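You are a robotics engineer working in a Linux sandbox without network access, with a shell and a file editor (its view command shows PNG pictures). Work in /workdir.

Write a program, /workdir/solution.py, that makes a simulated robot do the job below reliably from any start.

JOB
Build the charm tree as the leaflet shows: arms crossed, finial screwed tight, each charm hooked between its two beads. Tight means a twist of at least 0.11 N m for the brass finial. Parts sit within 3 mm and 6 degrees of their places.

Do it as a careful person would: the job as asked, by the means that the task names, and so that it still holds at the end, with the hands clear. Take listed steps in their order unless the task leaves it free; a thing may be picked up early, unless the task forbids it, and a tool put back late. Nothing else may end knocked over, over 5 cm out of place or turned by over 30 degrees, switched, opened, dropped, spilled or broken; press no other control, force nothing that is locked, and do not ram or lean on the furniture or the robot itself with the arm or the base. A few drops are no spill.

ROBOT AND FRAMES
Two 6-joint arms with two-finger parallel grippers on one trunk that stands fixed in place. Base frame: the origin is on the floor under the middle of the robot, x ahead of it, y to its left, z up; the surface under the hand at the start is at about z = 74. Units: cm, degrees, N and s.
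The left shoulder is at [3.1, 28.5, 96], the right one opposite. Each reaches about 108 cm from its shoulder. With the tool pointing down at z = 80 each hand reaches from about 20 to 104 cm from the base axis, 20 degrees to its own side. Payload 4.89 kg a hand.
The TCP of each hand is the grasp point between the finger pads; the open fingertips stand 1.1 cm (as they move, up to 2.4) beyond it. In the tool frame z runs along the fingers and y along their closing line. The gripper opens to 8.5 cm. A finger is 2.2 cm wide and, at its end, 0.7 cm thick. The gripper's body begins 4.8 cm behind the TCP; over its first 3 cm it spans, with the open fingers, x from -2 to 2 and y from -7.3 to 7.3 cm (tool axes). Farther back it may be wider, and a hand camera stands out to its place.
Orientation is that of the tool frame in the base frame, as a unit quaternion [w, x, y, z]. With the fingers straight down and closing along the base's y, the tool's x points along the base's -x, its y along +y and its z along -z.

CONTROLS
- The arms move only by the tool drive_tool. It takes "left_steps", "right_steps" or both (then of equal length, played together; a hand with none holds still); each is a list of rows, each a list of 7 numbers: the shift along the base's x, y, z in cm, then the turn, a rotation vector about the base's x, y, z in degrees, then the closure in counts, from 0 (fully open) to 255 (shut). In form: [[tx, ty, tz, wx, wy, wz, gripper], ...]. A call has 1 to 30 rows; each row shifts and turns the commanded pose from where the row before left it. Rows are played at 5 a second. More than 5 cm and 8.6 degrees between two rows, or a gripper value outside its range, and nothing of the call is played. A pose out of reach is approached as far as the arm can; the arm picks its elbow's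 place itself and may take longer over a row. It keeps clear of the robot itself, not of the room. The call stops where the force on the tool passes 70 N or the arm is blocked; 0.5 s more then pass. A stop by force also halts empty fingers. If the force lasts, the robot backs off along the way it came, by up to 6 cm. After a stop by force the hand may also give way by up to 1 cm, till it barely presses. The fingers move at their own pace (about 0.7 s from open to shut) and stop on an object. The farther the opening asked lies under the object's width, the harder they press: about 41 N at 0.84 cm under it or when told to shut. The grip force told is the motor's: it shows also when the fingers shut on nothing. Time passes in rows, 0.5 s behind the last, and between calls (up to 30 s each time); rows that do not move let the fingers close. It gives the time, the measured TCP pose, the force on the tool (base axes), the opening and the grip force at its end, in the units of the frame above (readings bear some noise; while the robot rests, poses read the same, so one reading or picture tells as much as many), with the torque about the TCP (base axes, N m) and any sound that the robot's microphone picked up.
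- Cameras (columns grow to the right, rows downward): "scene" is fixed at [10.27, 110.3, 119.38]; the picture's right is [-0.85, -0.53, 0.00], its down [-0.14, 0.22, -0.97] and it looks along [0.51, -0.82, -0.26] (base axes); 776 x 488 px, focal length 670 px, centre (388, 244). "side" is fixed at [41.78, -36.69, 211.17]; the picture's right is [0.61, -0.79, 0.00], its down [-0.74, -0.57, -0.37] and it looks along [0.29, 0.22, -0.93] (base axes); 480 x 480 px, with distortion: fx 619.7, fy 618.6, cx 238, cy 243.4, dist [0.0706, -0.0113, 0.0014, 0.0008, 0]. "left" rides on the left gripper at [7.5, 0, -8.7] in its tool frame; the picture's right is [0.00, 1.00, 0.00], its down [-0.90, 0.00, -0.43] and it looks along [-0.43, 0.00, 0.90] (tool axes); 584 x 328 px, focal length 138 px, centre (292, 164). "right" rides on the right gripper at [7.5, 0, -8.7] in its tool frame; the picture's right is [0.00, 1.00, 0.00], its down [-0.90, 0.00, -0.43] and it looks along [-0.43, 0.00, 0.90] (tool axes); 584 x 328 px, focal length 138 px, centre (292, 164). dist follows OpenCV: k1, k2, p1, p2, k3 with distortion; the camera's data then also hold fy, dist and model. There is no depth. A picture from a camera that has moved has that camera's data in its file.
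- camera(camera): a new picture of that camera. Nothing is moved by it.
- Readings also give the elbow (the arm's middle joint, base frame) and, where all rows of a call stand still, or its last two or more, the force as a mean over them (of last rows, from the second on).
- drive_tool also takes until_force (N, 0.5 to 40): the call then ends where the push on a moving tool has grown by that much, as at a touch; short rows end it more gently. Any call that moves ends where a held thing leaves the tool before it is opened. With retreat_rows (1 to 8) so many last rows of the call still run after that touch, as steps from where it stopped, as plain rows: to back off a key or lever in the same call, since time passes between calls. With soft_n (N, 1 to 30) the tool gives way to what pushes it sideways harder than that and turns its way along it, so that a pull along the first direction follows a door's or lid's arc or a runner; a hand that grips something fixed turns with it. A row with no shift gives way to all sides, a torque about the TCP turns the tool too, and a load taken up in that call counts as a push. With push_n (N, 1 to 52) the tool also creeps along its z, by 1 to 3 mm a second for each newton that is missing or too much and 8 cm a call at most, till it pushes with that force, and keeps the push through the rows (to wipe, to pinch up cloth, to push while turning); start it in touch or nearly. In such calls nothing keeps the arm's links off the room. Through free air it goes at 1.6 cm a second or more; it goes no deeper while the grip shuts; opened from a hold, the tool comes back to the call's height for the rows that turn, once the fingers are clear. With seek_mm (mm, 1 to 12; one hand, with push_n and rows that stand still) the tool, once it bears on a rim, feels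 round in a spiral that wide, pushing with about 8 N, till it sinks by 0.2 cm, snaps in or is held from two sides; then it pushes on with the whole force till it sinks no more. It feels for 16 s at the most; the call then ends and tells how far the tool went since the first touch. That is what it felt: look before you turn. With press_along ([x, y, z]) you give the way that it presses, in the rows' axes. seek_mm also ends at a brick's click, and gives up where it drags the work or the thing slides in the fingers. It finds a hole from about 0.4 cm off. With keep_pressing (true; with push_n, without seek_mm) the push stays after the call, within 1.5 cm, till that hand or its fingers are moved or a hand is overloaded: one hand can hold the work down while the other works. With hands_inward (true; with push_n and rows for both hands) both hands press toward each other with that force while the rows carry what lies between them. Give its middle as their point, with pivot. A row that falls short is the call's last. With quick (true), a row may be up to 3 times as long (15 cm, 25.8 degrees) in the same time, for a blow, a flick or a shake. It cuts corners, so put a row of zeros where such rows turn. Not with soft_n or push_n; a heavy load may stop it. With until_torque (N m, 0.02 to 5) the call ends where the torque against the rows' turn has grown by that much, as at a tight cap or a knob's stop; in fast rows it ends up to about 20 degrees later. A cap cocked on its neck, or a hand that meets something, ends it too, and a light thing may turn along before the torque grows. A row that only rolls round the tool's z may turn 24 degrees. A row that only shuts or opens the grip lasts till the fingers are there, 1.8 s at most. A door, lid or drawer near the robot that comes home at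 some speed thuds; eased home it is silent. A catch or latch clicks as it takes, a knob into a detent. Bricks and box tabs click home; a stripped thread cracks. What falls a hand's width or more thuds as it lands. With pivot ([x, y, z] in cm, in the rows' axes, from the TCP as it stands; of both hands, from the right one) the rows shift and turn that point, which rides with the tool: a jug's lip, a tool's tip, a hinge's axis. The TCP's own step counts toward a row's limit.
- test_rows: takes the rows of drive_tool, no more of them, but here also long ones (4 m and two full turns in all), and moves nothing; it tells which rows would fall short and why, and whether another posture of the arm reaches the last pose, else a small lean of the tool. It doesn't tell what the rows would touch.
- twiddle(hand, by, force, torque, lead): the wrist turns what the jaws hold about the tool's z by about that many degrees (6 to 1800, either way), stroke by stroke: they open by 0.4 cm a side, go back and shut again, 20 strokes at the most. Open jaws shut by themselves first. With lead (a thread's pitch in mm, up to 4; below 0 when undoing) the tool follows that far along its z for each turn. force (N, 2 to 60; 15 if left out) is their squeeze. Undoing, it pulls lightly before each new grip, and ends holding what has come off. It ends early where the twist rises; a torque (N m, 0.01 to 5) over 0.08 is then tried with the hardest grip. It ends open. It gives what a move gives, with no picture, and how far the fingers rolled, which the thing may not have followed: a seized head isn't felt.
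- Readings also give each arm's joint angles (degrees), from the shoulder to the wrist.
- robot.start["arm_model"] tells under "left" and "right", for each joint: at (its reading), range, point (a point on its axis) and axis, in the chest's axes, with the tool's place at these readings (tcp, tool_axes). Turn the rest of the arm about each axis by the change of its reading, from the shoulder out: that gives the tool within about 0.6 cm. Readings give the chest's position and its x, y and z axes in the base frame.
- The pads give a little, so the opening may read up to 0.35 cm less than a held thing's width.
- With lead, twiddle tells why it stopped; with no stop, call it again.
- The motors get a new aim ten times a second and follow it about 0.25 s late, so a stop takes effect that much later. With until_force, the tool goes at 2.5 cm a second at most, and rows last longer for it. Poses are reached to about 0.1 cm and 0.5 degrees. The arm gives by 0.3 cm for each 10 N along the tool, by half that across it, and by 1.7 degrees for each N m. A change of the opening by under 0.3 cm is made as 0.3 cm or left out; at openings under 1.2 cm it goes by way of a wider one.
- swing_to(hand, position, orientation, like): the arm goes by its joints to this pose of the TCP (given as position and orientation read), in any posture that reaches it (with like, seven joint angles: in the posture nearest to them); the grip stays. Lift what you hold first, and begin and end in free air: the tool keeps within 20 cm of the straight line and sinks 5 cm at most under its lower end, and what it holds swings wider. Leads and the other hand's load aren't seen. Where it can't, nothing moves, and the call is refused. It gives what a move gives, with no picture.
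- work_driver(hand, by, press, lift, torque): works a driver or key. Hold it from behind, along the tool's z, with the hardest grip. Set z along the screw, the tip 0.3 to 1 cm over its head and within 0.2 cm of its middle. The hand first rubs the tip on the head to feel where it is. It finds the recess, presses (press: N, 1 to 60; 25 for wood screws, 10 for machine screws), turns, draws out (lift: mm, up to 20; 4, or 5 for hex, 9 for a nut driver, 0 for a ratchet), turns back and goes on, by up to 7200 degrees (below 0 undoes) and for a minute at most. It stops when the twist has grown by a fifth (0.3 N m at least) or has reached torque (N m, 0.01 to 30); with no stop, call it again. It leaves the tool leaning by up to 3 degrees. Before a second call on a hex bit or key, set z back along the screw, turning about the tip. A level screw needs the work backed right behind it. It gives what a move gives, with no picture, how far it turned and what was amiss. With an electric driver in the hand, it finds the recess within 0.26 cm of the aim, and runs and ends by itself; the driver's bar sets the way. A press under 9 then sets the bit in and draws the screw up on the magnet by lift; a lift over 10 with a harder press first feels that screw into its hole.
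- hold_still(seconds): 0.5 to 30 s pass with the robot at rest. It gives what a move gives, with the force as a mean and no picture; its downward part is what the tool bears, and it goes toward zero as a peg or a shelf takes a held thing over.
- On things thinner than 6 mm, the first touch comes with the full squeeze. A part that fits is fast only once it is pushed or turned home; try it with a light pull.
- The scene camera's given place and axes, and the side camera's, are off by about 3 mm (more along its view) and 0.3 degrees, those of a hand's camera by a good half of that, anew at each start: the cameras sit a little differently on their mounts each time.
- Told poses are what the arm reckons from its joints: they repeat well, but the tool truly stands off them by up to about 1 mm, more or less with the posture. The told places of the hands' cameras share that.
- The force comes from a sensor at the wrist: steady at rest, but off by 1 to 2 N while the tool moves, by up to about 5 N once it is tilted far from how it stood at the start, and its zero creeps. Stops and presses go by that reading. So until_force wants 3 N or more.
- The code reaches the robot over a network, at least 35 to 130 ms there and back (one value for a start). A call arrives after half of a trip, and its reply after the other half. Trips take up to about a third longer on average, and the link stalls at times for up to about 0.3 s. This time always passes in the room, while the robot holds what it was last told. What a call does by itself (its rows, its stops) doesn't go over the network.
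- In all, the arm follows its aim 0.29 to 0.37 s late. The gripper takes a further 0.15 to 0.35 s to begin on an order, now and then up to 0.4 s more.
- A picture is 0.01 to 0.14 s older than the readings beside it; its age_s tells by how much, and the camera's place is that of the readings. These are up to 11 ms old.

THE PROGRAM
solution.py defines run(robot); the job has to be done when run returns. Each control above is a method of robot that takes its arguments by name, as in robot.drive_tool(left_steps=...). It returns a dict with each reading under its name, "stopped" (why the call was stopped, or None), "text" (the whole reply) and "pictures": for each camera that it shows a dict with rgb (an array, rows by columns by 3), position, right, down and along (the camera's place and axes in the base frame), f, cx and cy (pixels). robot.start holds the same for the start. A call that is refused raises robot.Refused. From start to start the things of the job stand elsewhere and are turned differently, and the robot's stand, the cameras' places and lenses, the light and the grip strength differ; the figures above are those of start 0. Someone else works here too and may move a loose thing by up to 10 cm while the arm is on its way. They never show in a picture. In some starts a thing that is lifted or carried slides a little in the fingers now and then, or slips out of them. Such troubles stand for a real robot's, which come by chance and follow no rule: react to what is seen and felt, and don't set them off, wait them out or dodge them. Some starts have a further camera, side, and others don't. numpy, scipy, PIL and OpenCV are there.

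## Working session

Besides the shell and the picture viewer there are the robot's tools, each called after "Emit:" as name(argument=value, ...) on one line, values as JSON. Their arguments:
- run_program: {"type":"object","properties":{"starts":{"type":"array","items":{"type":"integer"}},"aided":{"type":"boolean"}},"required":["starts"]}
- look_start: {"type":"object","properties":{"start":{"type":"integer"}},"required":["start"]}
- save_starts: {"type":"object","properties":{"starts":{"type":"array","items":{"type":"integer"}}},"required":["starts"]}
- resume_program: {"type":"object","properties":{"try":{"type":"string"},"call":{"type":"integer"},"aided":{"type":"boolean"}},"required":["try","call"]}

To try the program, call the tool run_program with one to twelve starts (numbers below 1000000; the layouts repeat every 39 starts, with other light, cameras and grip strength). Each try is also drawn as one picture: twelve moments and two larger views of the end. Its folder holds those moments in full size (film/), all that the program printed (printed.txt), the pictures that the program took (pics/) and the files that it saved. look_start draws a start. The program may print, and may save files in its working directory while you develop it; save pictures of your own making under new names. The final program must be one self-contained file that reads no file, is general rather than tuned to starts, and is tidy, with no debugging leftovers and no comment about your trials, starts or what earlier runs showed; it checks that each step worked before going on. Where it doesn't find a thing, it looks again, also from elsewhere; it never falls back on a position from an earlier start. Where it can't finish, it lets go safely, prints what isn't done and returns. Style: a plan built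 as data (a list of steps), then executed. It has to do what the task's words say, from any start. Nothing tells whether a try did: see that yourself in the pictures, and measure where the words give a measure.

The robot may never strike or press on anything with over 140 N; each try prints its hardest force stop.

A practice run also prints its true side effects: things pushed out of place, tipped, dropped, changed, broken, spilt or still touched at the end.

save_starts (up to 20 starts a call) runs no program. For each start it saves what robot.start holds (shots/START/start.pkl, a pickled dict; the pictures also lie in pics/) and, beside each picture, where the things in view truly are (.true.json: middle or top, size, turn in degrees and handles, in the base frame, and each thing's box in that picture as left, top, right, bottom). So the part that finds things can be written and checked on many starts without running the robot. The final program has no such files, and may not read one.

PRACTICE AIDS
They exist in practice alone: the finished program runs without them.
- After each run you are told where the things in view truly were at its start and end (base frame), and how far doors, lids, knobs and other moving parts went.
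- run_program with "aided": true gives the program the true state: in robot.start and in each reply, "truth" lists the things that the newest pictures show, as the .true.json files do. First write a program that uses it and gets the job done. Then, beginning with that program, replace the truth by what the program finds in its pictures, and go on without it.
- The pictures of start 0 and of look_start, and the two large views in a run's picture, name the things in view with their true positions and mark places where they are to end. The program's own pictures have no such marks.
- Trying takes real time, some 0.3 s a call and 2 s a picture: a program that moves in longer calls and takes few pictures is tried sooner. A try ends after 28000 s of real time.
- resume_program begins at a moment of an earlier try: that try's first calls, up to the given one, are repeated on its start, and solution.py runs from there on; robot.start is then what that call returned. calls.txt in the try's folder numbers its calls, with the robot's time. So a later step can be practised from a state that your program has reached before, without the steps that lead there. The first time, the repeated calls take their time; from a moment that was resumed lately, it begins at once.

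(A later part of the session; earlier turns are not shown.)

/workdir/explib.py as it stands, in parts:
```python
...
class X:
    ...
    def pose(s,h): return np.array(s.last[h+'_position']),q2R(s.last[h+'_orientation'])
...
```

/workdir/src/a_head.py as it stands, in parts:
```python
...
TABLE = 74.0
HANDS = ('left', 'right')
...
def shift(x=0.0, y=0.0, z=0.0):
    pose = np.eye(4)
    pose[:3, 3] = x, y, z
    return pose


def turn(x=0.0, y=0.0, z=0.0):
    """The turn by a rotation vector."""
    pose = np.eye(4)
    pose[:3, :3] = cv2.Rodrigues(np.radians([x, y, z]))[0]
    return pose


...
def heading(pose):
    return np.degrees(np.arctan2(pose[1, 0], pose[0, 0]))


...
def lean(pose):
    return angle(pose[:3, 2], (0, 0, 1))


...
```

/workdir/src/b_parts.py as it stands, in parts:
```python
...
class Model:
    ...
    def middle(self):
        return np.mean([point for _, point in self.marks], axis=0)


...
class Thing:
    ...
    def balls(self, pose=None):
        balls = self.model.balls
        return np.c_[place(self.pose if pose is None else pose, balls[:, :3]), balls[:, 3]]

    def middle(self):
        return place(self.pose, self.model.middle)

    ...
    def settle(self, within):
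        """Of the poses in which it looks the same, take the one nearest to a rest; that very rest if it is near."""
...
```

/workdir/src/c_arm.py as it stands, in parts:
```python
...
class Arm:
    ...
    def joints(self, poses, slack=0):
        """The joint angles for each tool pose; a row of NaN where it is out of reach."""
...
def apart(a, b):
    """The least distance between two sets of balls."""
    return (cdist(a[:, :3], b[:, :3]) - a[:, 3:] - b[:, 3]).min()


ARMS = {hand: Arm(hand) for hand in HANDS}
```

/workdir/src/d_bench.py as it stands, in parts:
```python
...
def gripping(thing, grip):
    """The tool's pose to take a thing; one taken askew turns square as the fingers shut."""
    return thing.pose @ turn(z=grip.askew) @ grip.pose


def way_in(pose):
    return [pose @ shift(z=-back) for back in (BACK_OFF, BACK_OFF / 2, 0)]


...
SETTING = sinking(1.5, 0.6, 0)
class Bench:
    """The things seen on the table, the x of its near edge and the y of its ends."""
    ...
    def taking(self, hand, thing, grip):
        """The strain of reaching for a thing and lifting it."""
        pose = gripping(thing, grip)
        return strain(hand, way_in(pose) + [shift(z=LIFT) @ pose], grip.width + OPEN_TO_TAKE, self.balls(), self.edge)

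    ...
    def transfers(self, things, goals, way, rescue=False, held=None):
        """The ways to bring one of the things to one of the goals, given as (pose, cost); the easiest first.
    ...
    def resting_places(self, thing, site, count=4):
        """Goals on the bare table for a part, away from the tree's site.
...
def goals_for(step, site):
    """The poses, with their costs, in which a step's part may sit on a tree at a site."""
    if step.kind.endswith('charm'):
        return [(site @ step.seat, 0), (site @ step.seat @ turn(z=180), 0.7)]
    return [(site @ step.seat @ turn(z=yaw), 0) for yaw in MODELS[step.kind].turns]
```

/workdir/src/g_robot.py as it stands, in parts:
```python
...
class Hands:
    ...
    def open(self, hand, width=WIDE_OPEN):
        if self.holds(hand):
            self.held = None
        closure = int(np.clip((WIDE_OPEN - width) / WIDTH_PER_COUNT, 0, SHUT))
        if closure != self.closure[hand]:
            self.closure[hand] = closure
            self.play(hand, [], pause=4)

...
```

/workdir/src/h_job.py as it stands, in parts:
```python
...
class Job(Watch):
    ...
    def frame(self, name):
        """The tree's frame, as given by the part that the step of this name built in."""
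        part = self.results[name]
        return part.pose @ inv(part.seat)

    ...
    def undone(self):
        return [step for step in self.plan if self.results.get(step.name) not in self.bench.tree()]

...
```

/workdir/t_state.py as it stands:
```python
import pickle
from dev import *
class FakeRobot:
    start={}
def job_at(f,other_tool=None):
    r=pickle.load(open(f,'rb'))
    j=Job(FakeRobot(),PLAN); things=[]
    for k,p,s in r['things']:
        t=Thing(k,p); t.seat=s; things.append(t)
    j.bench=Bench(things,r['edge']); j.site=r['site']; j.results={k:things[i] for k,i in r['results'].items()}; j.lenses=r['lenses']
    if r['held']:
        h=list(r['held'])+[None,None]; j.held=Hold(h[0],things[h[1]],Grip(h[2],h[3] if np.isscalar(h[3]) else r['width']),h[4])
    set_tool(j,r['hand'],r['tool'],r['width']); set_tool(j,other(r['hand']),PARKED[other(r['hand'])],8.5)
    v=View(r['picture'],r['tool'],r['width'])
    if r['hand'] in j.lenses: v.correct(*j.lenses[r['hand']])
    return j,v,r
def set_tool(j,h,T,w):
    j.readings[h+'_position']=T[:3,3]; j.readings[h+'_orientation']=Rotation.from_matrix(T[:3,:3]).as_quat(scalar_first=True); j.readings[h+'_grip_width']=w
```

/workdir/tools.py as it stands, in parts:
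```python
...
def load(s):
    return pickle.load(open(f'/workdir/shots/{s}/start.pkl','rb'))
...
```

```bash
cd /workdir && cat > t_cover.py <<'EOF'
# can a part that lies at a random place near its way be brought to the tree?
from t_state import *
import glob,time,sys
np.set_printoptions(precision=1,suppress=True,linewidth=200)
rng=np.random.default_rng(int(sys.argv[1])); res={}
def plan(j,step,thing,depth=0):
    goals=goals_for(step,j.frame(step.on))
    if next(j.bench.transfers([thing],goals,step.way),None): return depth
    if depth==2: return None
    tr=next(j.bench.transfers([thing],j.bench.resting_places(thing,j.site),SETTING,True),None)
    if not tr: return None
    thing.pose=tr.goal; thing.settle(np.inf)
    return plan(j,step,thing,depth+1)
for d in rng.permutation(sorted(glob.glob('runs/013_start*[0-9]'))):
    seen=set()
    for f in sorted(glob.glob(d+'/v[0-9]*.pkl')):
        r=pickle.load(open(f,'rb'))
        if not r['tag'].startswith('build_in') or not r['held']: continue
        j,v,r=job_at(f); step=j.undone()[0]; thing=j.held.thing; j.held=None
        if step.name in seen or (len(sys.argv)>2 and sys.argv[2] not in step.kind) or ('charm' in step.kind and rng.random()<.6): continue
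        seen.add(step.name); site=j.frame('foot')
        src=next(t for t in job_at(f[:-7]+'%03d.pkl'%(int(f[-7:-4])-1))[0].bench.things if t.kind==thing.kind and t.seat is None).pose[:2,3]
        for rest in [thing.model.rests[-1]]+([thing.model.rests[1]] if 'charm' in step.kind else []):
            while 1:
                p=src+(site[:2,3]-src)*rng.random()+rng.normal(0,5,2)
                thing.pose=shift(*p,TABLE)@turn(z=rng.uniform(0,360))@rest.pose@turn(z=rng.uniform(0,360) if thing.kind not in('mast','arm') else 0)
                if apart(thing.balls(),j.bench.balls([thing]))>0 and thing.balls()[:,0].min()>j.bench.edge: break
            room=apart(thing.balls(),j.bench.balls([thing])); where=thing.middle(); ln=lean(thing.pose); hd=heading(thing.pose@turn(y=-90))
            t0=time.time(); n=plan(j,step,thing)
            key=thing.kind.split()[-1]+(' lying' if ln>10 else ' upright'); res.setdefault(key,[]).append(n)
            if n is None: print(f[5:],step.name,where,'lean %.0f axis %.0f room %.1f from tree %.1f'%(ln,hd,room,norm(where[:2]-site[:2,3])),'%.0fs'%(time.time()-t0),flush=True)
for k,a in res.items(): print(k,Counter(a))
EOF
export OMP_NUM_THREADS=1; (timeout 560 python3 t_cover.py 1 > v/c1.txt 2>&1 &) ; timeout 560 python3 t_cover.py 2 > v/c2.txt 2>&1; sleep 5; cat v/c1.txt v/c2.txt
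```

```text
013_start5/v034.pkl spacer [66.9  9.2 75.2] lean 90 axis 29 room 1.1 from tree 9.7 0s
013_start5/v044.pkl finial [91.4 18.9 75.5] lean 128 axis -70 room 4.4 from tree 30.4 0s
013_start5/v061.pkl first red charm [81.4 -7.4 75.9] lean 90 axis -118 room 0.9 from tree 15.1 1s
013_start5/v076.pkl second green charm [ 72.1 -13.1  75.9] lean 90 axis 164 room 0.6 from tree 13.3 1s
013_start8/v025.pkl spacer [85.9 34.6 75.2] lean 90 axis -4 room 11.6 from tree 30.5 0s
013_start8/v035.pkl finial [73.8 20.9 75.5] lean 128 axis 134 room 3.8 from tree 12.4 1s
013_start8/v062.pkl first green charm [80.4 12.1 75.9] lean 90 axis -143 room 0.2 from tree 12.7 0s
013_start8/v067.pkl second green charm [72.6 -2.8 75.9] lean 90 axis 56 room 0.1 from tree 13.6 0s
013_start13/v015.pkl mast [96.4  2.9 75. ] lean 90 axis 30 room 2.9 from tree 24.8 1s
013_start13/v025.pkl spacer [113.5  20.8  75.2] lean 90 axis -30 room 7.3 from tree 48.0 0s
013_start13/v035.pkl finial [93.3 20.7 75.5] lean 128 axis -162 room 5.2 from tree 32.7 1s
013_start13/v057.pkl second red charm [ 83.4 -19.2  75.9] lean 90 axis 139 room 0.9 from tree 17.6 0s
013_start13/v057.pkl second red charm [ 81.9 -10.9  78.5] lean 0 axis -145 room 2.5 from tree 10.8 1s
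013_start3/v025.pkl spacer [91.6 21.2 75.2] lean 90 axis -91 room 4.3 from tree 28.8 0s
013_start3/v035.pkl finial [86.3  8.5 75.5] lean 128 axis -80 room 8.0 from tree 16.7 0s
013_start3/v042.pkl first yellow charm [ 73.5 -11.5  75.9] lean 90 axis 175 room 0.8 from tree 11.0 1s
013_start3/v047.pkl second yellow charm [82.2 -7.4 75.9] lean 90 axis 44 room 2.9 from tree 12.1 0s
013_start3/v047.pkl second yellow charm [ 82.5 -12.4  78.5] lean 0 axis -87 room 1.2 from tree 15.7 0s
013_start3/v077.pkl second blue charm [ 71.7 -10.4  75.9] lean 90 axis -30 room 0.2 from tree 10.0 0s
013_start14/v025.pkl spacer [101.8  13.6  75.2] lean 90 axis 7 room 19.3 from tree 29.0 0s
013_start14/v035.pkl finial [104.   33.2  75.5] lean 128 axis -25 room 6.9 from tree 35.6 0s
013_start14/v048.pkl second yellow charm [77.3  6.3 75.9] lean 90 axis 60 room 0.7 from tree 10.5 0s
013_start14/v063.pkl first green charm [79.3 -3.8 75.9] lean 90 axis 157 room 0.4 from tree 20.7 0s
013_start1/v024.pkl mast [100.7   4.3  75. ] lean 90 axis 179 room 2.2 from tree 30.3 1s
013_start10/v025.pkl spacer [89.8 35.1 75.2] lean 90 axis -126 room 9.4 from tree 43.3 0s
013_start10/v035.pkl finial [87.3 -4.7 75.5] lean 128 axis 14 room 1.7 from tree 10.2 0s
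013_start10/v097.pkl second yellow charm [ 83.5 -15.6  75.9] lean 90 axis -151 room 2.2 from tree 11.1 1s
013_start10/v097.pkl second yellow charm [106.1  -8.5  78.5] lean 0 axis 110 room 10.9 from tree 29.0 0s
013_start6/v025.pkl spacer [71.2 18.3 75.2] lean 90 axis -133 room 1.0 from tree 10.3 1s
013_start6/v035.pkl finial [72.4 28.4 75.5] lean 128 axis 174 room 11.8 from tree 20.4 0s
013_start6/v047.pkl second yellow charm [ 80.8 -22.5  75.9] lean 90 axis -16 room 1.4 from tree 33.6 0s
013_start6/v052.pkl first red charm [65.9 -3.4 75.9] lean 90 axis 28 room 1.6 from tree 11.9 0s
013_start6/v062.pkl first green charm [67.7 -1.  75.9] lean 90 axis -27 room 0.3 from tree 9.4 0s
013_start11/v020.pkl lower arm [74.3  2.5 74.7] lean 0 axis -53 room 1.1 from tree 9.8 0s
013_start11/v025.pkl spacer [72.9 25.7 75.2] lean 90 axis 96 room 2.9 from tree 30.9 0s
013_start11/v035.pkl finial [80.3 18.2 75.5] lean 128 axis -26 room 12.1 from tree 26.2 0s
013_start11/v052.pkl first red charm [ 73.5 -16.2  75.9] lean 90 axis 167 room 2.1 from tree 12.7 1s
013_start11/v057.pkl second red charm [ 89.8 -22.1  75.9] lean 90 axis 172 room 0.3 from tree 27.9 0s
013_start11/v072.pkl first blue charm [70.5  4.6 75.9] lean 90 axis -14 room 0.9 from tree 9.8 0s
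013_start11/v077.pkl second blue charm [ 72.9 -14.5  75.9] lean 90 axis 6 room 1.9 from tree 10.9 0s
013_start7/v025.pkl spacer [79.  24.3 75.2] lean 90 axis 109 room 3.1 from tree 16.8 0s
013_start7/v035.pkl finial [79.6 18.5 75.5] lean 128 axis -16 room 5.0 from tree 13.6 0s
013_start7/v042.pkl first yellow charm [73.7  1.4 78.5] lean 0 axis -156 room 3.5 from tree 11.8 1s
013_start7/v047.pkl second yellow charm [81.5 -3.8 75.9] lean 90 axis -173 room 1.4 from tree 20.8 1s
013_start2/v033.pkl spacer [72.5 10.1 75.2] lean 90 axis 13 room 2.0 from tree 12.9 0s
013_start2/v043.pkl finial [85.7 13.9 75.5] lean 128 axis -14 room 0.9 from tree 23.8 0s
013_start2/v050.pkl first yellow charm [ 82.9 -11.4  75.9] lean 90 axis 67 room 1.1 from tree 17.6 1s
013_start2/v085.pkl second blue charm [ 72.5 -10.3  75.9] lean 90 axis 22 room 0.5 from tree 9.5 0s
013_start12/v033.pkl spacer [75.5 10.6 75.2] lean 90 axis -20 room 1.3 from tree 10.0 0s
013_start12/v043.pkl finial [74.7 19.9 75.5] lean 128 axis 164 room 8.6 from tree 17.3 1s
013_start12/v065.pkl second red charm [102.5  -1.3  75.9] lean 90 axis -145 room 5.7 from tree 34.9 0s
013_start12/v075.pkl second green charm [78.  -3.1 75.9] lean 90 axis 19 room 2.3 from tree 12.4 0s
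mast lying Counter({0: 6, 1: 4, None: 2})
arm upright Counter({0: 21, None: 1})
spacer lying Counter({None: 11})
finial lying Counter({None: 11})
charm lying Counter({None: 23, 1: 8})
charm upright Counter({0: 19, 1: 8, None: 4})
013_start11/v020.pkl lower arm [70.6  4.1 74.7] lean 0 axis 141 room 0.7 from tree 9.5 0s
013_start11/v025.pkl spacer [81.5 26.7 75.2] lean 90 axis -39 room 10.6 from tree 34.3 0s
013_start11/v035.pkl finial [85.7 32.6 75.5] lean 128 axis -42 room 15.3 from tree 41.4 0s
013_start11/v042.pkl first yellow charm [ 73.7 -13.3  75.9] lean 90 axis -146 room 1.2 from tree 10.2 1s
013_start11/v047.pkl second yellow charm [ 70.4 -16.2  75.9] lean 90 axis 36 room 1.7 from tree 11.5 0s
013_start11/v072.pkl first blue charm [ 76.5 -13.9  75.9] lean 90 axis 93 room 1.2 from tree 12.6 1s
013_start11/v072.pkl first blue charm [ 79.1 -11.9  78.5] lean 0 axis -137 room 0.6 from tree 13.4 1s
013_start1/v024.pkl mast [105.7   1.7  75. ] lean 90 axis -13 room 4.8 from tree 34.1 0s
013_start6/v015.pkl mast [94.4  9.7 75. ] lean 90 axis 27 room 2.7 from tree 26.5 1s
013_start6/v025.pkl spacer [85.  11.5 75.2] lean 90 axis 124 room 8.0 from tree 17.4 1s
013_start6/v035.pkl finial [61.7 19.8 75.5] lean 128 axis 88 room 4.4 from tree 13.0 0s
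013_start7/v025.pkl spacer [72.5 33.4 75.2] lean 90 axis -172 room 1.0 from tree 22.2 0s
013_start7/v035.pkl finial [76.4 15.7 75.5] lean 128 axis 160 room 0.7 from tree 9.4 0s
013_start7/v077.pkl second blue charm [73.8  0.7 75.9] lean 90 axis 92 room 0.1 from tree 12.5 0s
013_start8/v025.pkl spacer [71.7 29.9 75.2] lean 90 axis 98 room 1.0 from tree 20.2 0s
013_start8/v035.pkl finial [75.  16.2 75.5] lean 128 axis -62 room 0.8 from tree 9.4 0s
013_start8/v052.pkl first red charm [ 96.9 -12.4  78.5] lean 0 axis -154 room 2.4 from tree 36.7 0s
013_start8/v072.pkl first blue charm [68.8  0.5 75.9] lean 90 axis -153 room 0.5 from tree 9.4 0s
013_start3/v025.pkl spacer [79.9  7.9 75.2] lean 90 axis 16 room 2.0 from tree 11.1 0s
013_start3/v035.pkl finial [87.6 21.5 75.5] lean 128 axis 100 room 12.9 from tree 26.9 0s
013_start3/v042.pkl first yellow charm [ 70.  -11.7  75.9] lean 90 axis -176 room 0.2 from tree 11.5 0s
013_start3/v052.pkl first red charm [80.6 -5.9 75.9] lean 90 axis -147 room 0.9 from tree 9.8 1s
013_start3/v062.pkl first green charm [77.1 -8.9 75.9] lean 90 axis 31 room 0.6 from tree 9.7 0s
013_start3/v077.pkl second blue charm [ 83.6 -10.1  75.9] lean 90 axis 106 room 0.5 from tree 14.8 0s
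013_start14/v025.pkl spacer [89.3 20.6 75.2] lean 90 axis -108 room 8.2 from tree 17.1 0s
013_start14/v035.pkl finial [96.3 32.1 75.5] lean 128 axis -94 room 0.2 from tree 28.4 0s
013_start14/v043.pkl first yellow charm [78.9 -1.  75.9] lean 90 axis 33 room 2.4 from tree 17.9 0s
013_start14/v043.pkl first yellow charm [71.   3.9 78.5] lean 0 axis -17 room 3.8 from tree 12.1 1s
013_start14/v053.pkl first red charm [82.6  8.3 75.9] lean 90 axis -38 room 0.8 from tree 12.3 1s
013_start14/v053.pkl first red charm [91.   1.1 78.5] lean 0 axis 91 room 6.6 from tree 23.3 0s
013_start14/v073.pkl first blue charm [79.2  8.  75.9] lean 90 axis -129 room 1.1 from tree 10.1 1s
013_start14/v078.pkl second blue charm [90.3  0.3 75.9] lean 90 axis 78 room 2.7 from tree 23.4 0s
013_start2/v033.pkl spacer [83.3 17.7 75.2] lean 90 axis 124 room 4.6 from tree 24.9 1s
013_start2/v043.pkl finial [82.8 21.2 75.5] lean 128 axis 139 room 6.8 from tree 27.5 0s
013_start2/v060.pkl first red charm [ 84.7 -10.7  75.9] lean 90 axis 57 room 2.2 from tree 18.7 1s
013_start2/v085.pkl second blue charm [ 74.  -11.3  75.9] lean 90 axis -21 room 0.7 from tree 11.1 0s
013_start12/v028.pkl lower arm [75.4  8.4 74.7] lean 0 axis 143 room 0.1 from tree 8.7 0s
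013_start12/v033.pkl spacer [66.1 13.4 75.2] lean 90 axis -113 room 0.3 from tree 9.5 1s
013_start12/v043.pkl finial [82.3 14.8 75.5] lean 128 axis -148 room 8.2 from tree 18.0 0s
013_start12/v075.pkl second green charm [73.1 -3.7 75.9] lean 90 axis 15 room 0.2 from tree 9.3 0s
013_start13/v015.pkl mast [93.2  8.  75. ] lean 90 axis -32 room 2.6 from tree 24.1 0s
013_start13/v025.pkl spacer [112.   27.8  75.2] lean 90 axis -64 room 10.4 from tree 51.0 0s
013_start13/v035.pkl finial [81.7  4.4 75.5] lean 128 axis 22 room 4.2 from tree 12.8 0s
013_start13/v062.pkl first green charm [ 75.5 -20.1  75.9] lean 90 axis 153 room 1.3 from tree 15.1 1s
013_start13/v067.pkl second green charm [ 77.9 -13.1  75.9] lean 90 axis -143 room 0.3 from tree 9.3 1s
013_start13/v077.pkl second blue charm [ 84.  -16.3  75.9] lean 90 axis 1 room 4.4 from tree 15.8 0s
013_start5/v034.pkl spacer [63.5  8.5 75.2] lean 90 axis -156 room 1.6 from tree 10.0 1s
013_start5/v044.pkl finial [82.5  2.6 75.5] lean 128 axis -26 room 4.1 from tree 14.9 0s
013_start5/v081.pkl first blue charm [ 93.  -27.1  75.9] lean 90 axis -158 room 2.7 from tree 36.5 0s
013_start10/v015.pkl mast [110.9  -1.   75. ] lean 90 axis 178 room 3.9 from tree 33.9 0s
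013_start10/v035.pkl finial [85.6 -4.6 75.5] lean 128 axis -38 room 0.1 from tree 8.6 0s
013_start10/v097.pkl second yellow charm [ 94.1 -12.5  75.9] lean 90 axis -104 room 0.2 from tree 18.0 0s
mast lying Counter({0: 7, None: 4, 1: 1})
arm upright Counter({0: 20, None: 2})
spacer lying Counter({None: 10, 2: 1})
finial lying Counter({None: 11})
charm lying Counter({None: 21, 1: 10, 2: 1, 0: 1})
charm upright Counter({0: 18, 1: 11, None: 4})
```

```bash
cd /workdir && python3 - <<'EOF'
s=open('t_cover.py').read()
s=s.replace("            room=apart(","            thing.settle(.35)\n            room=apart(")
s=s.replace("""    if not tr: return None
""","""    if not tr:
        G=[*thing.model.grips,*thing.model.rescues]; goals=j.bench.resting_places(thing,j.site)
        ok=[(h,g) for h in HANDS for g in G if j.bench.taking(h,thing,g)<np.inf]
        reach=sum(not np.isnan(ARMS[h].joints(way_in(gripping(thing,g)))).any() for h in HANDS for g in G)
        bare=sum(Bench([thing],j.bench.edge).taking(h,thing,g)<np.inf for h in HANDS for g in G)
        WHY[0]=f'depth {depth} reach {reach} bare {bare} takes {len(ok)} goals {len(goals)}'
        return None
""").replace("res={}","res={}; WHY=['']").replace("'%.0fs'%(time.time()-t0)","WHY[0]")
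open('t_cover.py','w').write(s)
EOF
export OMP_NUM_THREADS=1; (timeout 560 python3 t_cover.py 1 > v/c1.txt 2>&1 &) ; timeout 560 python3 t_cover.py 2 > v/c2.txt 2>&1; sleep 10; cat v/c1.txt v/c2.txt | cut -c5- | sed 's/.pkl//' | sort -k2,3 | cut -c1-170 | grep -v "room 0\.[0-4]"
```

```text
upright Counter({0: 20, None: 2})
upright Counter({0: 21, None: 1})
 lying Counter({0: 6, 1: 4, None: 2})
 lying Counter({0: 7, None: 4, 1: 1})
start14/v035 finial [104.   33.2  75.5] lean 128 axis -26 room 6.9 from tree 35.6 depth 0 reach 0 bare 0 takes 0 goals 192
start6/v035 finial [61.7 19.8 75.5] lean 128 axis 89 room 4.4 from tree 13.0 depth 0 reach 271 bare 163 takes 0 goals 48
start6/v035 finial [72.4 28.4 75.5] lean 128 axis 174 room 11.8 from tree 20.4 depth 0 reach 28 bare 16 takes 0 goals 48
start8/v035 finial [73.8 20.9 75.5] lean 128 axis 134 room 3.8 from tree 12.4 depth 0 reach 260 bare 51 takes 0 goals 96
start12/v043 finial [74.7 19.9 75.5] lean 128 axis 164 room 8.6 from tree 17.3 depth 0 reach 14 bare 4 takes 0 goals 96
start8/v035 finial [75.  16.2 75.5] lean 128 axis -62 room 0.8 from tree 9.4 depth 0 reach 34 bare 14 takes 0 goals 192
start7/v035 finial [76.4 15.7 75.5] lean 128 axis 159 room 0.7 from tree 9.4 depth 0 reach 69 bare 10 takes 0 goals 192
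start7/v035 finial [79.6 18.5 75.5] lean 128 axis -16 room 5.0 from tree 13.6 depth 0 reach 2 bare 2 takes 0 goals 192
start11/v035 finial [80.3 18.2 75.5] lean 128 axis -26 room 12.1 from tree 26.2 depth 0 reach 36 bare 36 takes 0 goals 20
start13/v035 finial [81.7  4.4 75.5] lean 128 axis 22 room 4.2 from tree 12.8 depth 0 reach 4 bare 3 takes 0 goals 192
start12/v043 finial [82.3 14.8 75.5] lean 128 axis -148 room 8.2 from tree 18.0 depth 0 reach 77 bare 10 takes 0 goals 192
start5/v044 finial [82.5  2.6 75.5] lean 128 axis -26 room 4.1 from tree 14.9 depth 0 reach 3 bare 3 takes 0 goals 192
start2/v043 finial [82.8 21.2 75.5] lean 128 axis 139 room 6.8 from tree 27.5 depth 0 reach 106 bare 16 takes 0 goals 96
start11/v035 finial [85.7 32.5 75.5] lean 128 axis -41 room 15.3 from tree 41.4 depth 0 reach 36 bare 36 takes 0 goals 20
start2/v043 finial [85.7 13.9 75.5] lean 128 axis -14 room 0.9 from tree 23.8 depth 0 reach 243 bare 42 takes 0 goals 96
start3/v035 finial [86.3  8.5 75.5] lean 128 axis -80 room 8.0 from tree 16.7 depth 0 reach 29 bare 8 takes 0 goals 192
start10/v035 finial [87.3 -4.7 75.5] lean 128 axis 14 room 1.7 from tree 10.2 depth 0 reach 2 bare 1 takes 0 goals 192
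start3/v035 finial [87.6 21.5 75.5] lean 128 axis 100 room 12.9 from tree 26.9 depth 0 reach 205 bare 39 takes 0 goals 96
start5/v044 finial [91.4 18.9 75.5] lean 128 axis -70 room 4.4 from tree 30.4 
start13/v035 finial [93.3 20.7 75.5] lean 128 axis -162 room 5.2 from tree 32.7 depth 0 reach 0 bare 0 takes 0 goals 96
start11/v072 first blue charm [ 76.5 -13.9  75.9] lean 90 axis 93 room 1.2 from tree 12.6 depth 0 reach 214 bare 48 takes 0 goals 96
start11/v072 first blue charm [ 79.1 -11.9  78.5] lean 0 axis -137 room 0.6 from tree 13.4 depth 0 reach 271 bare 163 takes 0 goals 48
start11/v072 first blue charm [70.5  4.6 75.9] lean 90 axis -14 room 0.9 from tree 9.8 depth 0 reach 83 bare 20 takes 0 goals 96
start14/v073 first blue charm [79.2  8.  75.9] lean 90 axis -129 room 1.1 from tree 10.1 depth 0 reach 242 bare 48 takes 0 goals 96
start5/v081 first blue charm [ 93.  -27.1  75.9] lean 90 axis -158 room 2.7 from tree 36.5 depth 0 reach 137 bare 24 takes 0 goals 96
start8/v072 first blue charm [68.8  0.5 75.9] lean 90 axis -153 room 0.5 from tree 9.4 depth 0 reach 205 bare 39 takes 0 goals 96
start13/v062 first green charm [ 75.5 -20.1  75.9] lean 90 axis 153 room 1.3 from tree 15.1 depth 0 reach 228 bare 36 takes 0 goals 96
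start3/v062 first green charm [77.1 -8.9 75.9] lean 90 axis 31 room 0.6 from tree 9.7 depth 0 reach 69 bare 11 takes 0 goals 96
start11/v052 first red charm [ 73.5 -16.2  75.9] lean 90 axis 167 room 2.1 from tree 12.7 depth 0 reach 253 bare 52 takes 0 goals 96
start14/v053 first red charm [82.6  8.3 75.9] lean 90 axis -38 room 0.8 from tree 12.3 depth 0 reach 50 bare 8 takes 0 goals 96
start14/v053 first red charm [91.   1.1 78.5] lean 0 axis 91 room 6.6 from tree 23.3 depth 0 reach 50 bare 8 takes 0 goals 96
start2/v060 first red charm [ 84.7 -10.7  75.9] lean 90 axis 57 room 2.2 from tree 18.7 depth 0 reach 106 bare 16 takes 0 goals 96
start3/v052 first red charm [80.6 -5.9 75.9] lean 90 axis -147 room 0.9 from tree 9.8 depth 0 reach 246 bare 47 takes 0 goals 96
start5/v061 first red charm [81.4 -7.4 75.9] lean 90 axis -118 room 0.9 from tree 15.1 depth 0 reach 214 bare 33 takes 0 goals 95
start6/v052 first red charm [65.9 -3.4 75.9] lean 90 axis 28 room 1.6 from tree 11.9 depth 0 reach 122 bare 30 takes 0 goals 96
start8/v052 first red charm [ 96.9 -12.4  78.5] lean 0 axis -154 room 2.4 from tree 36.7 depth 0 reach 118 bare 68 takes 0 goals 48
start11/v042 first yellow charm [ 73.7 -13.3  75.9] lean 90 axis -146 room 1.2 from tree 10.2 depth 0 reach 246 bare 48 takes 0 goals 96
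start14/v043 first yellow charm [71.   3.9 78.5] lean 0 axis -17 room 3.8 from tree 12.1 depth 0 reach 50 bare 8 takes 0 goals 96
start14/v043 first yellow charm [78.9 -1.  75.9] lean 90 axis 33 room 2.4 from tree 17.9 depth 0 reach 50 bare 8 takes 0 goals 96
start2/v050 first yellow charm [ 82.9 -11.4  75.9] lean 90 axis 67 room 1.1 from tree 17.6 depth 0 reach 243 bare 42 takes 0 goals 96
start3/v042 first yellow charm [ 73.5 -11.5  75.9] lean 90 axis 175 room 0.8 from tree 11.0 depth 0 reach 263 bare 52 takes 0 goals 96
start7/v042 first yellow charm [73.7  1.4 78.5] lean 0 axis -156 room 3.5 from tree 11.8 depth 0 reach 2 bare 2 takes 0 goals 192
start11/v020 lower arm [70.6  4.1 74.7] lean 0 axis 141 room 0.7 from tree 9.5 depth 0 reach 36 bare 36 takes 0 goals 20
start11/v020 lower arm [74.3  2.5 74.7] lean 0 axis -53 room 1.1 from tree 9.8 depth 0 reach 36 bare 36 takes 0 goals 20
er lying Counter({1: 5, None: 5, 2: 1})
al lying Counter({None: 11})
al lying Counter({None: 11})
er lying Counter({None: 6, 1: 5})
m lying Counter({None: 21, 1: 10, 2: 1, 0: 1})
m lying Counter({None: 23, 1: 8})
start1/v024 mast [100.7   4.3  75. ] lean 90 axis 179 room 2.2 from tree 30.3 depth 0 reach 221 bare 36 takes 0 goals 96
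start1/v024 mast [105.7   1.7  75. ] lean 90 axis -13 room 4.8 from tree 34.1 depth 0 reach 271 bare 163 takes 0 goals 48
start10/v015 mast [110.9  -1.   75. ] lean 90 axis 178 room 3.9 from tree 33.9 depth 0 reach 0 bare 0 takes 0 goals 130
start13/v015 mast [93.2  8.  75. ] lean 90 axis -32 room 2.6 from tree 24.1 depth 0 reach 75 bare 15 takes 0 goals 96
start6/v015 mast [94.4  9.7 75. ] lean 90 axis 27 room 2.7 from tree 26.5 depth 0 reach 271 bare 163 takes 0 goals 48
start13/v015 mast [96.4  2.9 75. ] lean 90 axis 30 room 2.9 from tree 24.8 depth 0 reach 122 bare 40 takes 0 goals 96
start11/v077 second blue charm [ 72.9 -14.5  75.9] lean 90 axis 6 room 1.9 from tree 10.9 depth 0 reach 81 bare 11 takes 0 goals 96
start13/v077 second blue charm [ 84.  -16.3  75.9] lean 90 axis 1 room 4.4 from tree 15.8 depth 0 reach 243 bare 46 takes 0 goals 96
start14/v078 second blue charm [90.3  0.3 75.9] lean 90 axis 78 room 2.7 from tree 23.4 depth 0 reach 106 bare 16 takes 0 goals 96
start2/v085 second blue charm [ 72.5 -10.3  75.9] lean 90 axis 22 room 0.5 from tree 9.5 depth 0 reach 88 bare 17 takes 0 goals 96
start2/v085 second blue charm [ 74.  -11.3  75.9] lean 90 axis -21 room 0.7 from tree 11.1 depth 0 reach 67 bare 20 takes 0 goals 96
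start3/v077 second blue charm [ 83.6 -10.1  75.9] lean 90 axis 106 room 0.5 from tree 14.8 depth 0 reach 212 bare 42 takes 0 goals 96
start12/v075 second green charm [78.  -3.1 75.9] lean 90 axis 19 room 2.3 from tree 12.4 depth 0 reach 45 bare 11 takes 0 goals 96
start5/v076 second green charm [ 72.1 -13.1  75.9] lean 90 axis 164 room 0.6 from tree 13.3 depth 0 reach 260 bare 51 takes 0 goals 96
start12/v065 second red charm [102.5  -1.3  75.9] lean 90 axis -145 room 5.7 from tree 34.9 depth 0 reach 58 bare 6 takes 0 goals 96
start13/v057 second red charm [ 81.9 -10.9  78.5] lean 0 axis -145 room 2.5 from tree 10.8 depth 0 reach 187 bare 38 takes 0 goals 96
start13/v057 second red charm [ 83.4 -19.2  75.9] lean 90 axis 139 room 0.9 from tree 17.6 depth 0 reach 187 bare 38 takes 0 goals 96
start10/v097 second yellow charm [ 83.5 -15.6  75.9] lean 90 axis -151 room 2.2 from tree 11.1 depth 0 reach 221 bare 36 takes 0 goals 96
start10/v097 second yellow charm [106.1  -8.5  78.5] lean 0 axis 110 room 10.9 from tree 29.0 depth 0 reach 28 bare 16 takes 0 goals 48
start11/v047 second yellow charm [ 70.4 -16.2  75.9] lean 90 axis 36 room 1.7 from tree 11.5 depth 0 reach 131 bare 33 takes 0 goals 96
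start14/v048 second yellow charm [77.3  6.3 75.9] lean 90 axis 60 room 0.7 from tree 10.5 depth 0 reach 97 bare 27 takes 0 goals 96
start3/v047 second yellow charm [ 82.5 -12.4  78.5] lean 0 axis -87 room 1.2 from tree 15.7 depth 0 reach 242 bare 145 takes 0 goals 48
start3/v047 second yellow charm [82.2 -7.4 75.9] lean 90 axis 44 room 2.9 from tree 12.1 depth 0 reach 72 bare 10 takes 0 goals 96
start6/v047 second yellow charm [ 80.8 -22.5  75.9] lean 90 axis -16 room 1.4 from tree 33.6 depth 0 reach 42 bare 9 takes 9 goals 96
start7/v047 second yellow charm [81.5 -3.8 75.9] lean 90 axis -173 room 1.4 from tree 20.8 depth 0 reach 243 bare 42 takes 0 goals 96
start14/v025 spacer [101.8  13.6  75.2] lean 90 axis 7 room 19.2 from tree 29.0 depth 0 reach 0 bare 0 takes 0 goals 96
start13/v025 spacer [112.   27.7  75.2] lean 90 axis -64 room 10.4 from tree 51.0 depth 0 reach 0 bare 0 takes 0 goals 96
start13/v025 spacer [113.5  20.8  75.2] lean 90 axis -30 room 7.3 from tree 48.1 depth 0 reach 0 bare 0 takes 0 goals 96
start5/v034 spacer [63.6  8.5 75.2] lean 90 axis -156 room 1.6 from tree 10.0 depth 0 reach 175 bare 12 takes 0 goals 96
start6/v025 spacer [71.2 18.3 75.2] lean 90 axis -133 room 1.0 from tree 10.3 depth 0 reach 28 bare 16 takes 0 goals 48
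start8/v025 spacer [71.7 29.9 75.2] lean 90 axis 98 room 1.0 from tree 20.2 depth 0 reach 104 bare 9 takes 0 goals 96
start12/v033 spacer [75.5 10.6 75.2] lean 90 axis -20 room 1.3 from tree 10.0 depth 0 reach 14 bare 4 takes 0 goals 96
start3/v025 spacer [79.9  7.9 75.2] lean 90 axis 16 room 2.0 from tree 11.1 depth 0 reach 205 bare 39 takes 0 goals 96
start8/v025 spacer [85.9 34.6 75.2] lean 90 axis -4 room 11.6 from tree 30.5 depth 0 reach 260 bare 51 takes 0 goals 96
start14/v025 spacer [89.3 20.6 75.2] lean 90 axis -108 room 8.2 from tree 17.1 depth 0 reach 212 bare 42 takes 0 goals 96
start3/v025 spacer [91.6 21.2 75.2] lean 90 axis -91 room 4.3 from tree 28.8 depth 0 reach 187 bare 38 takes 0 goals 96
m upright Counter({0: 18, 1: 11, None: 4})
m upright Counter({0: 19, 1: 8, None: 4})
```

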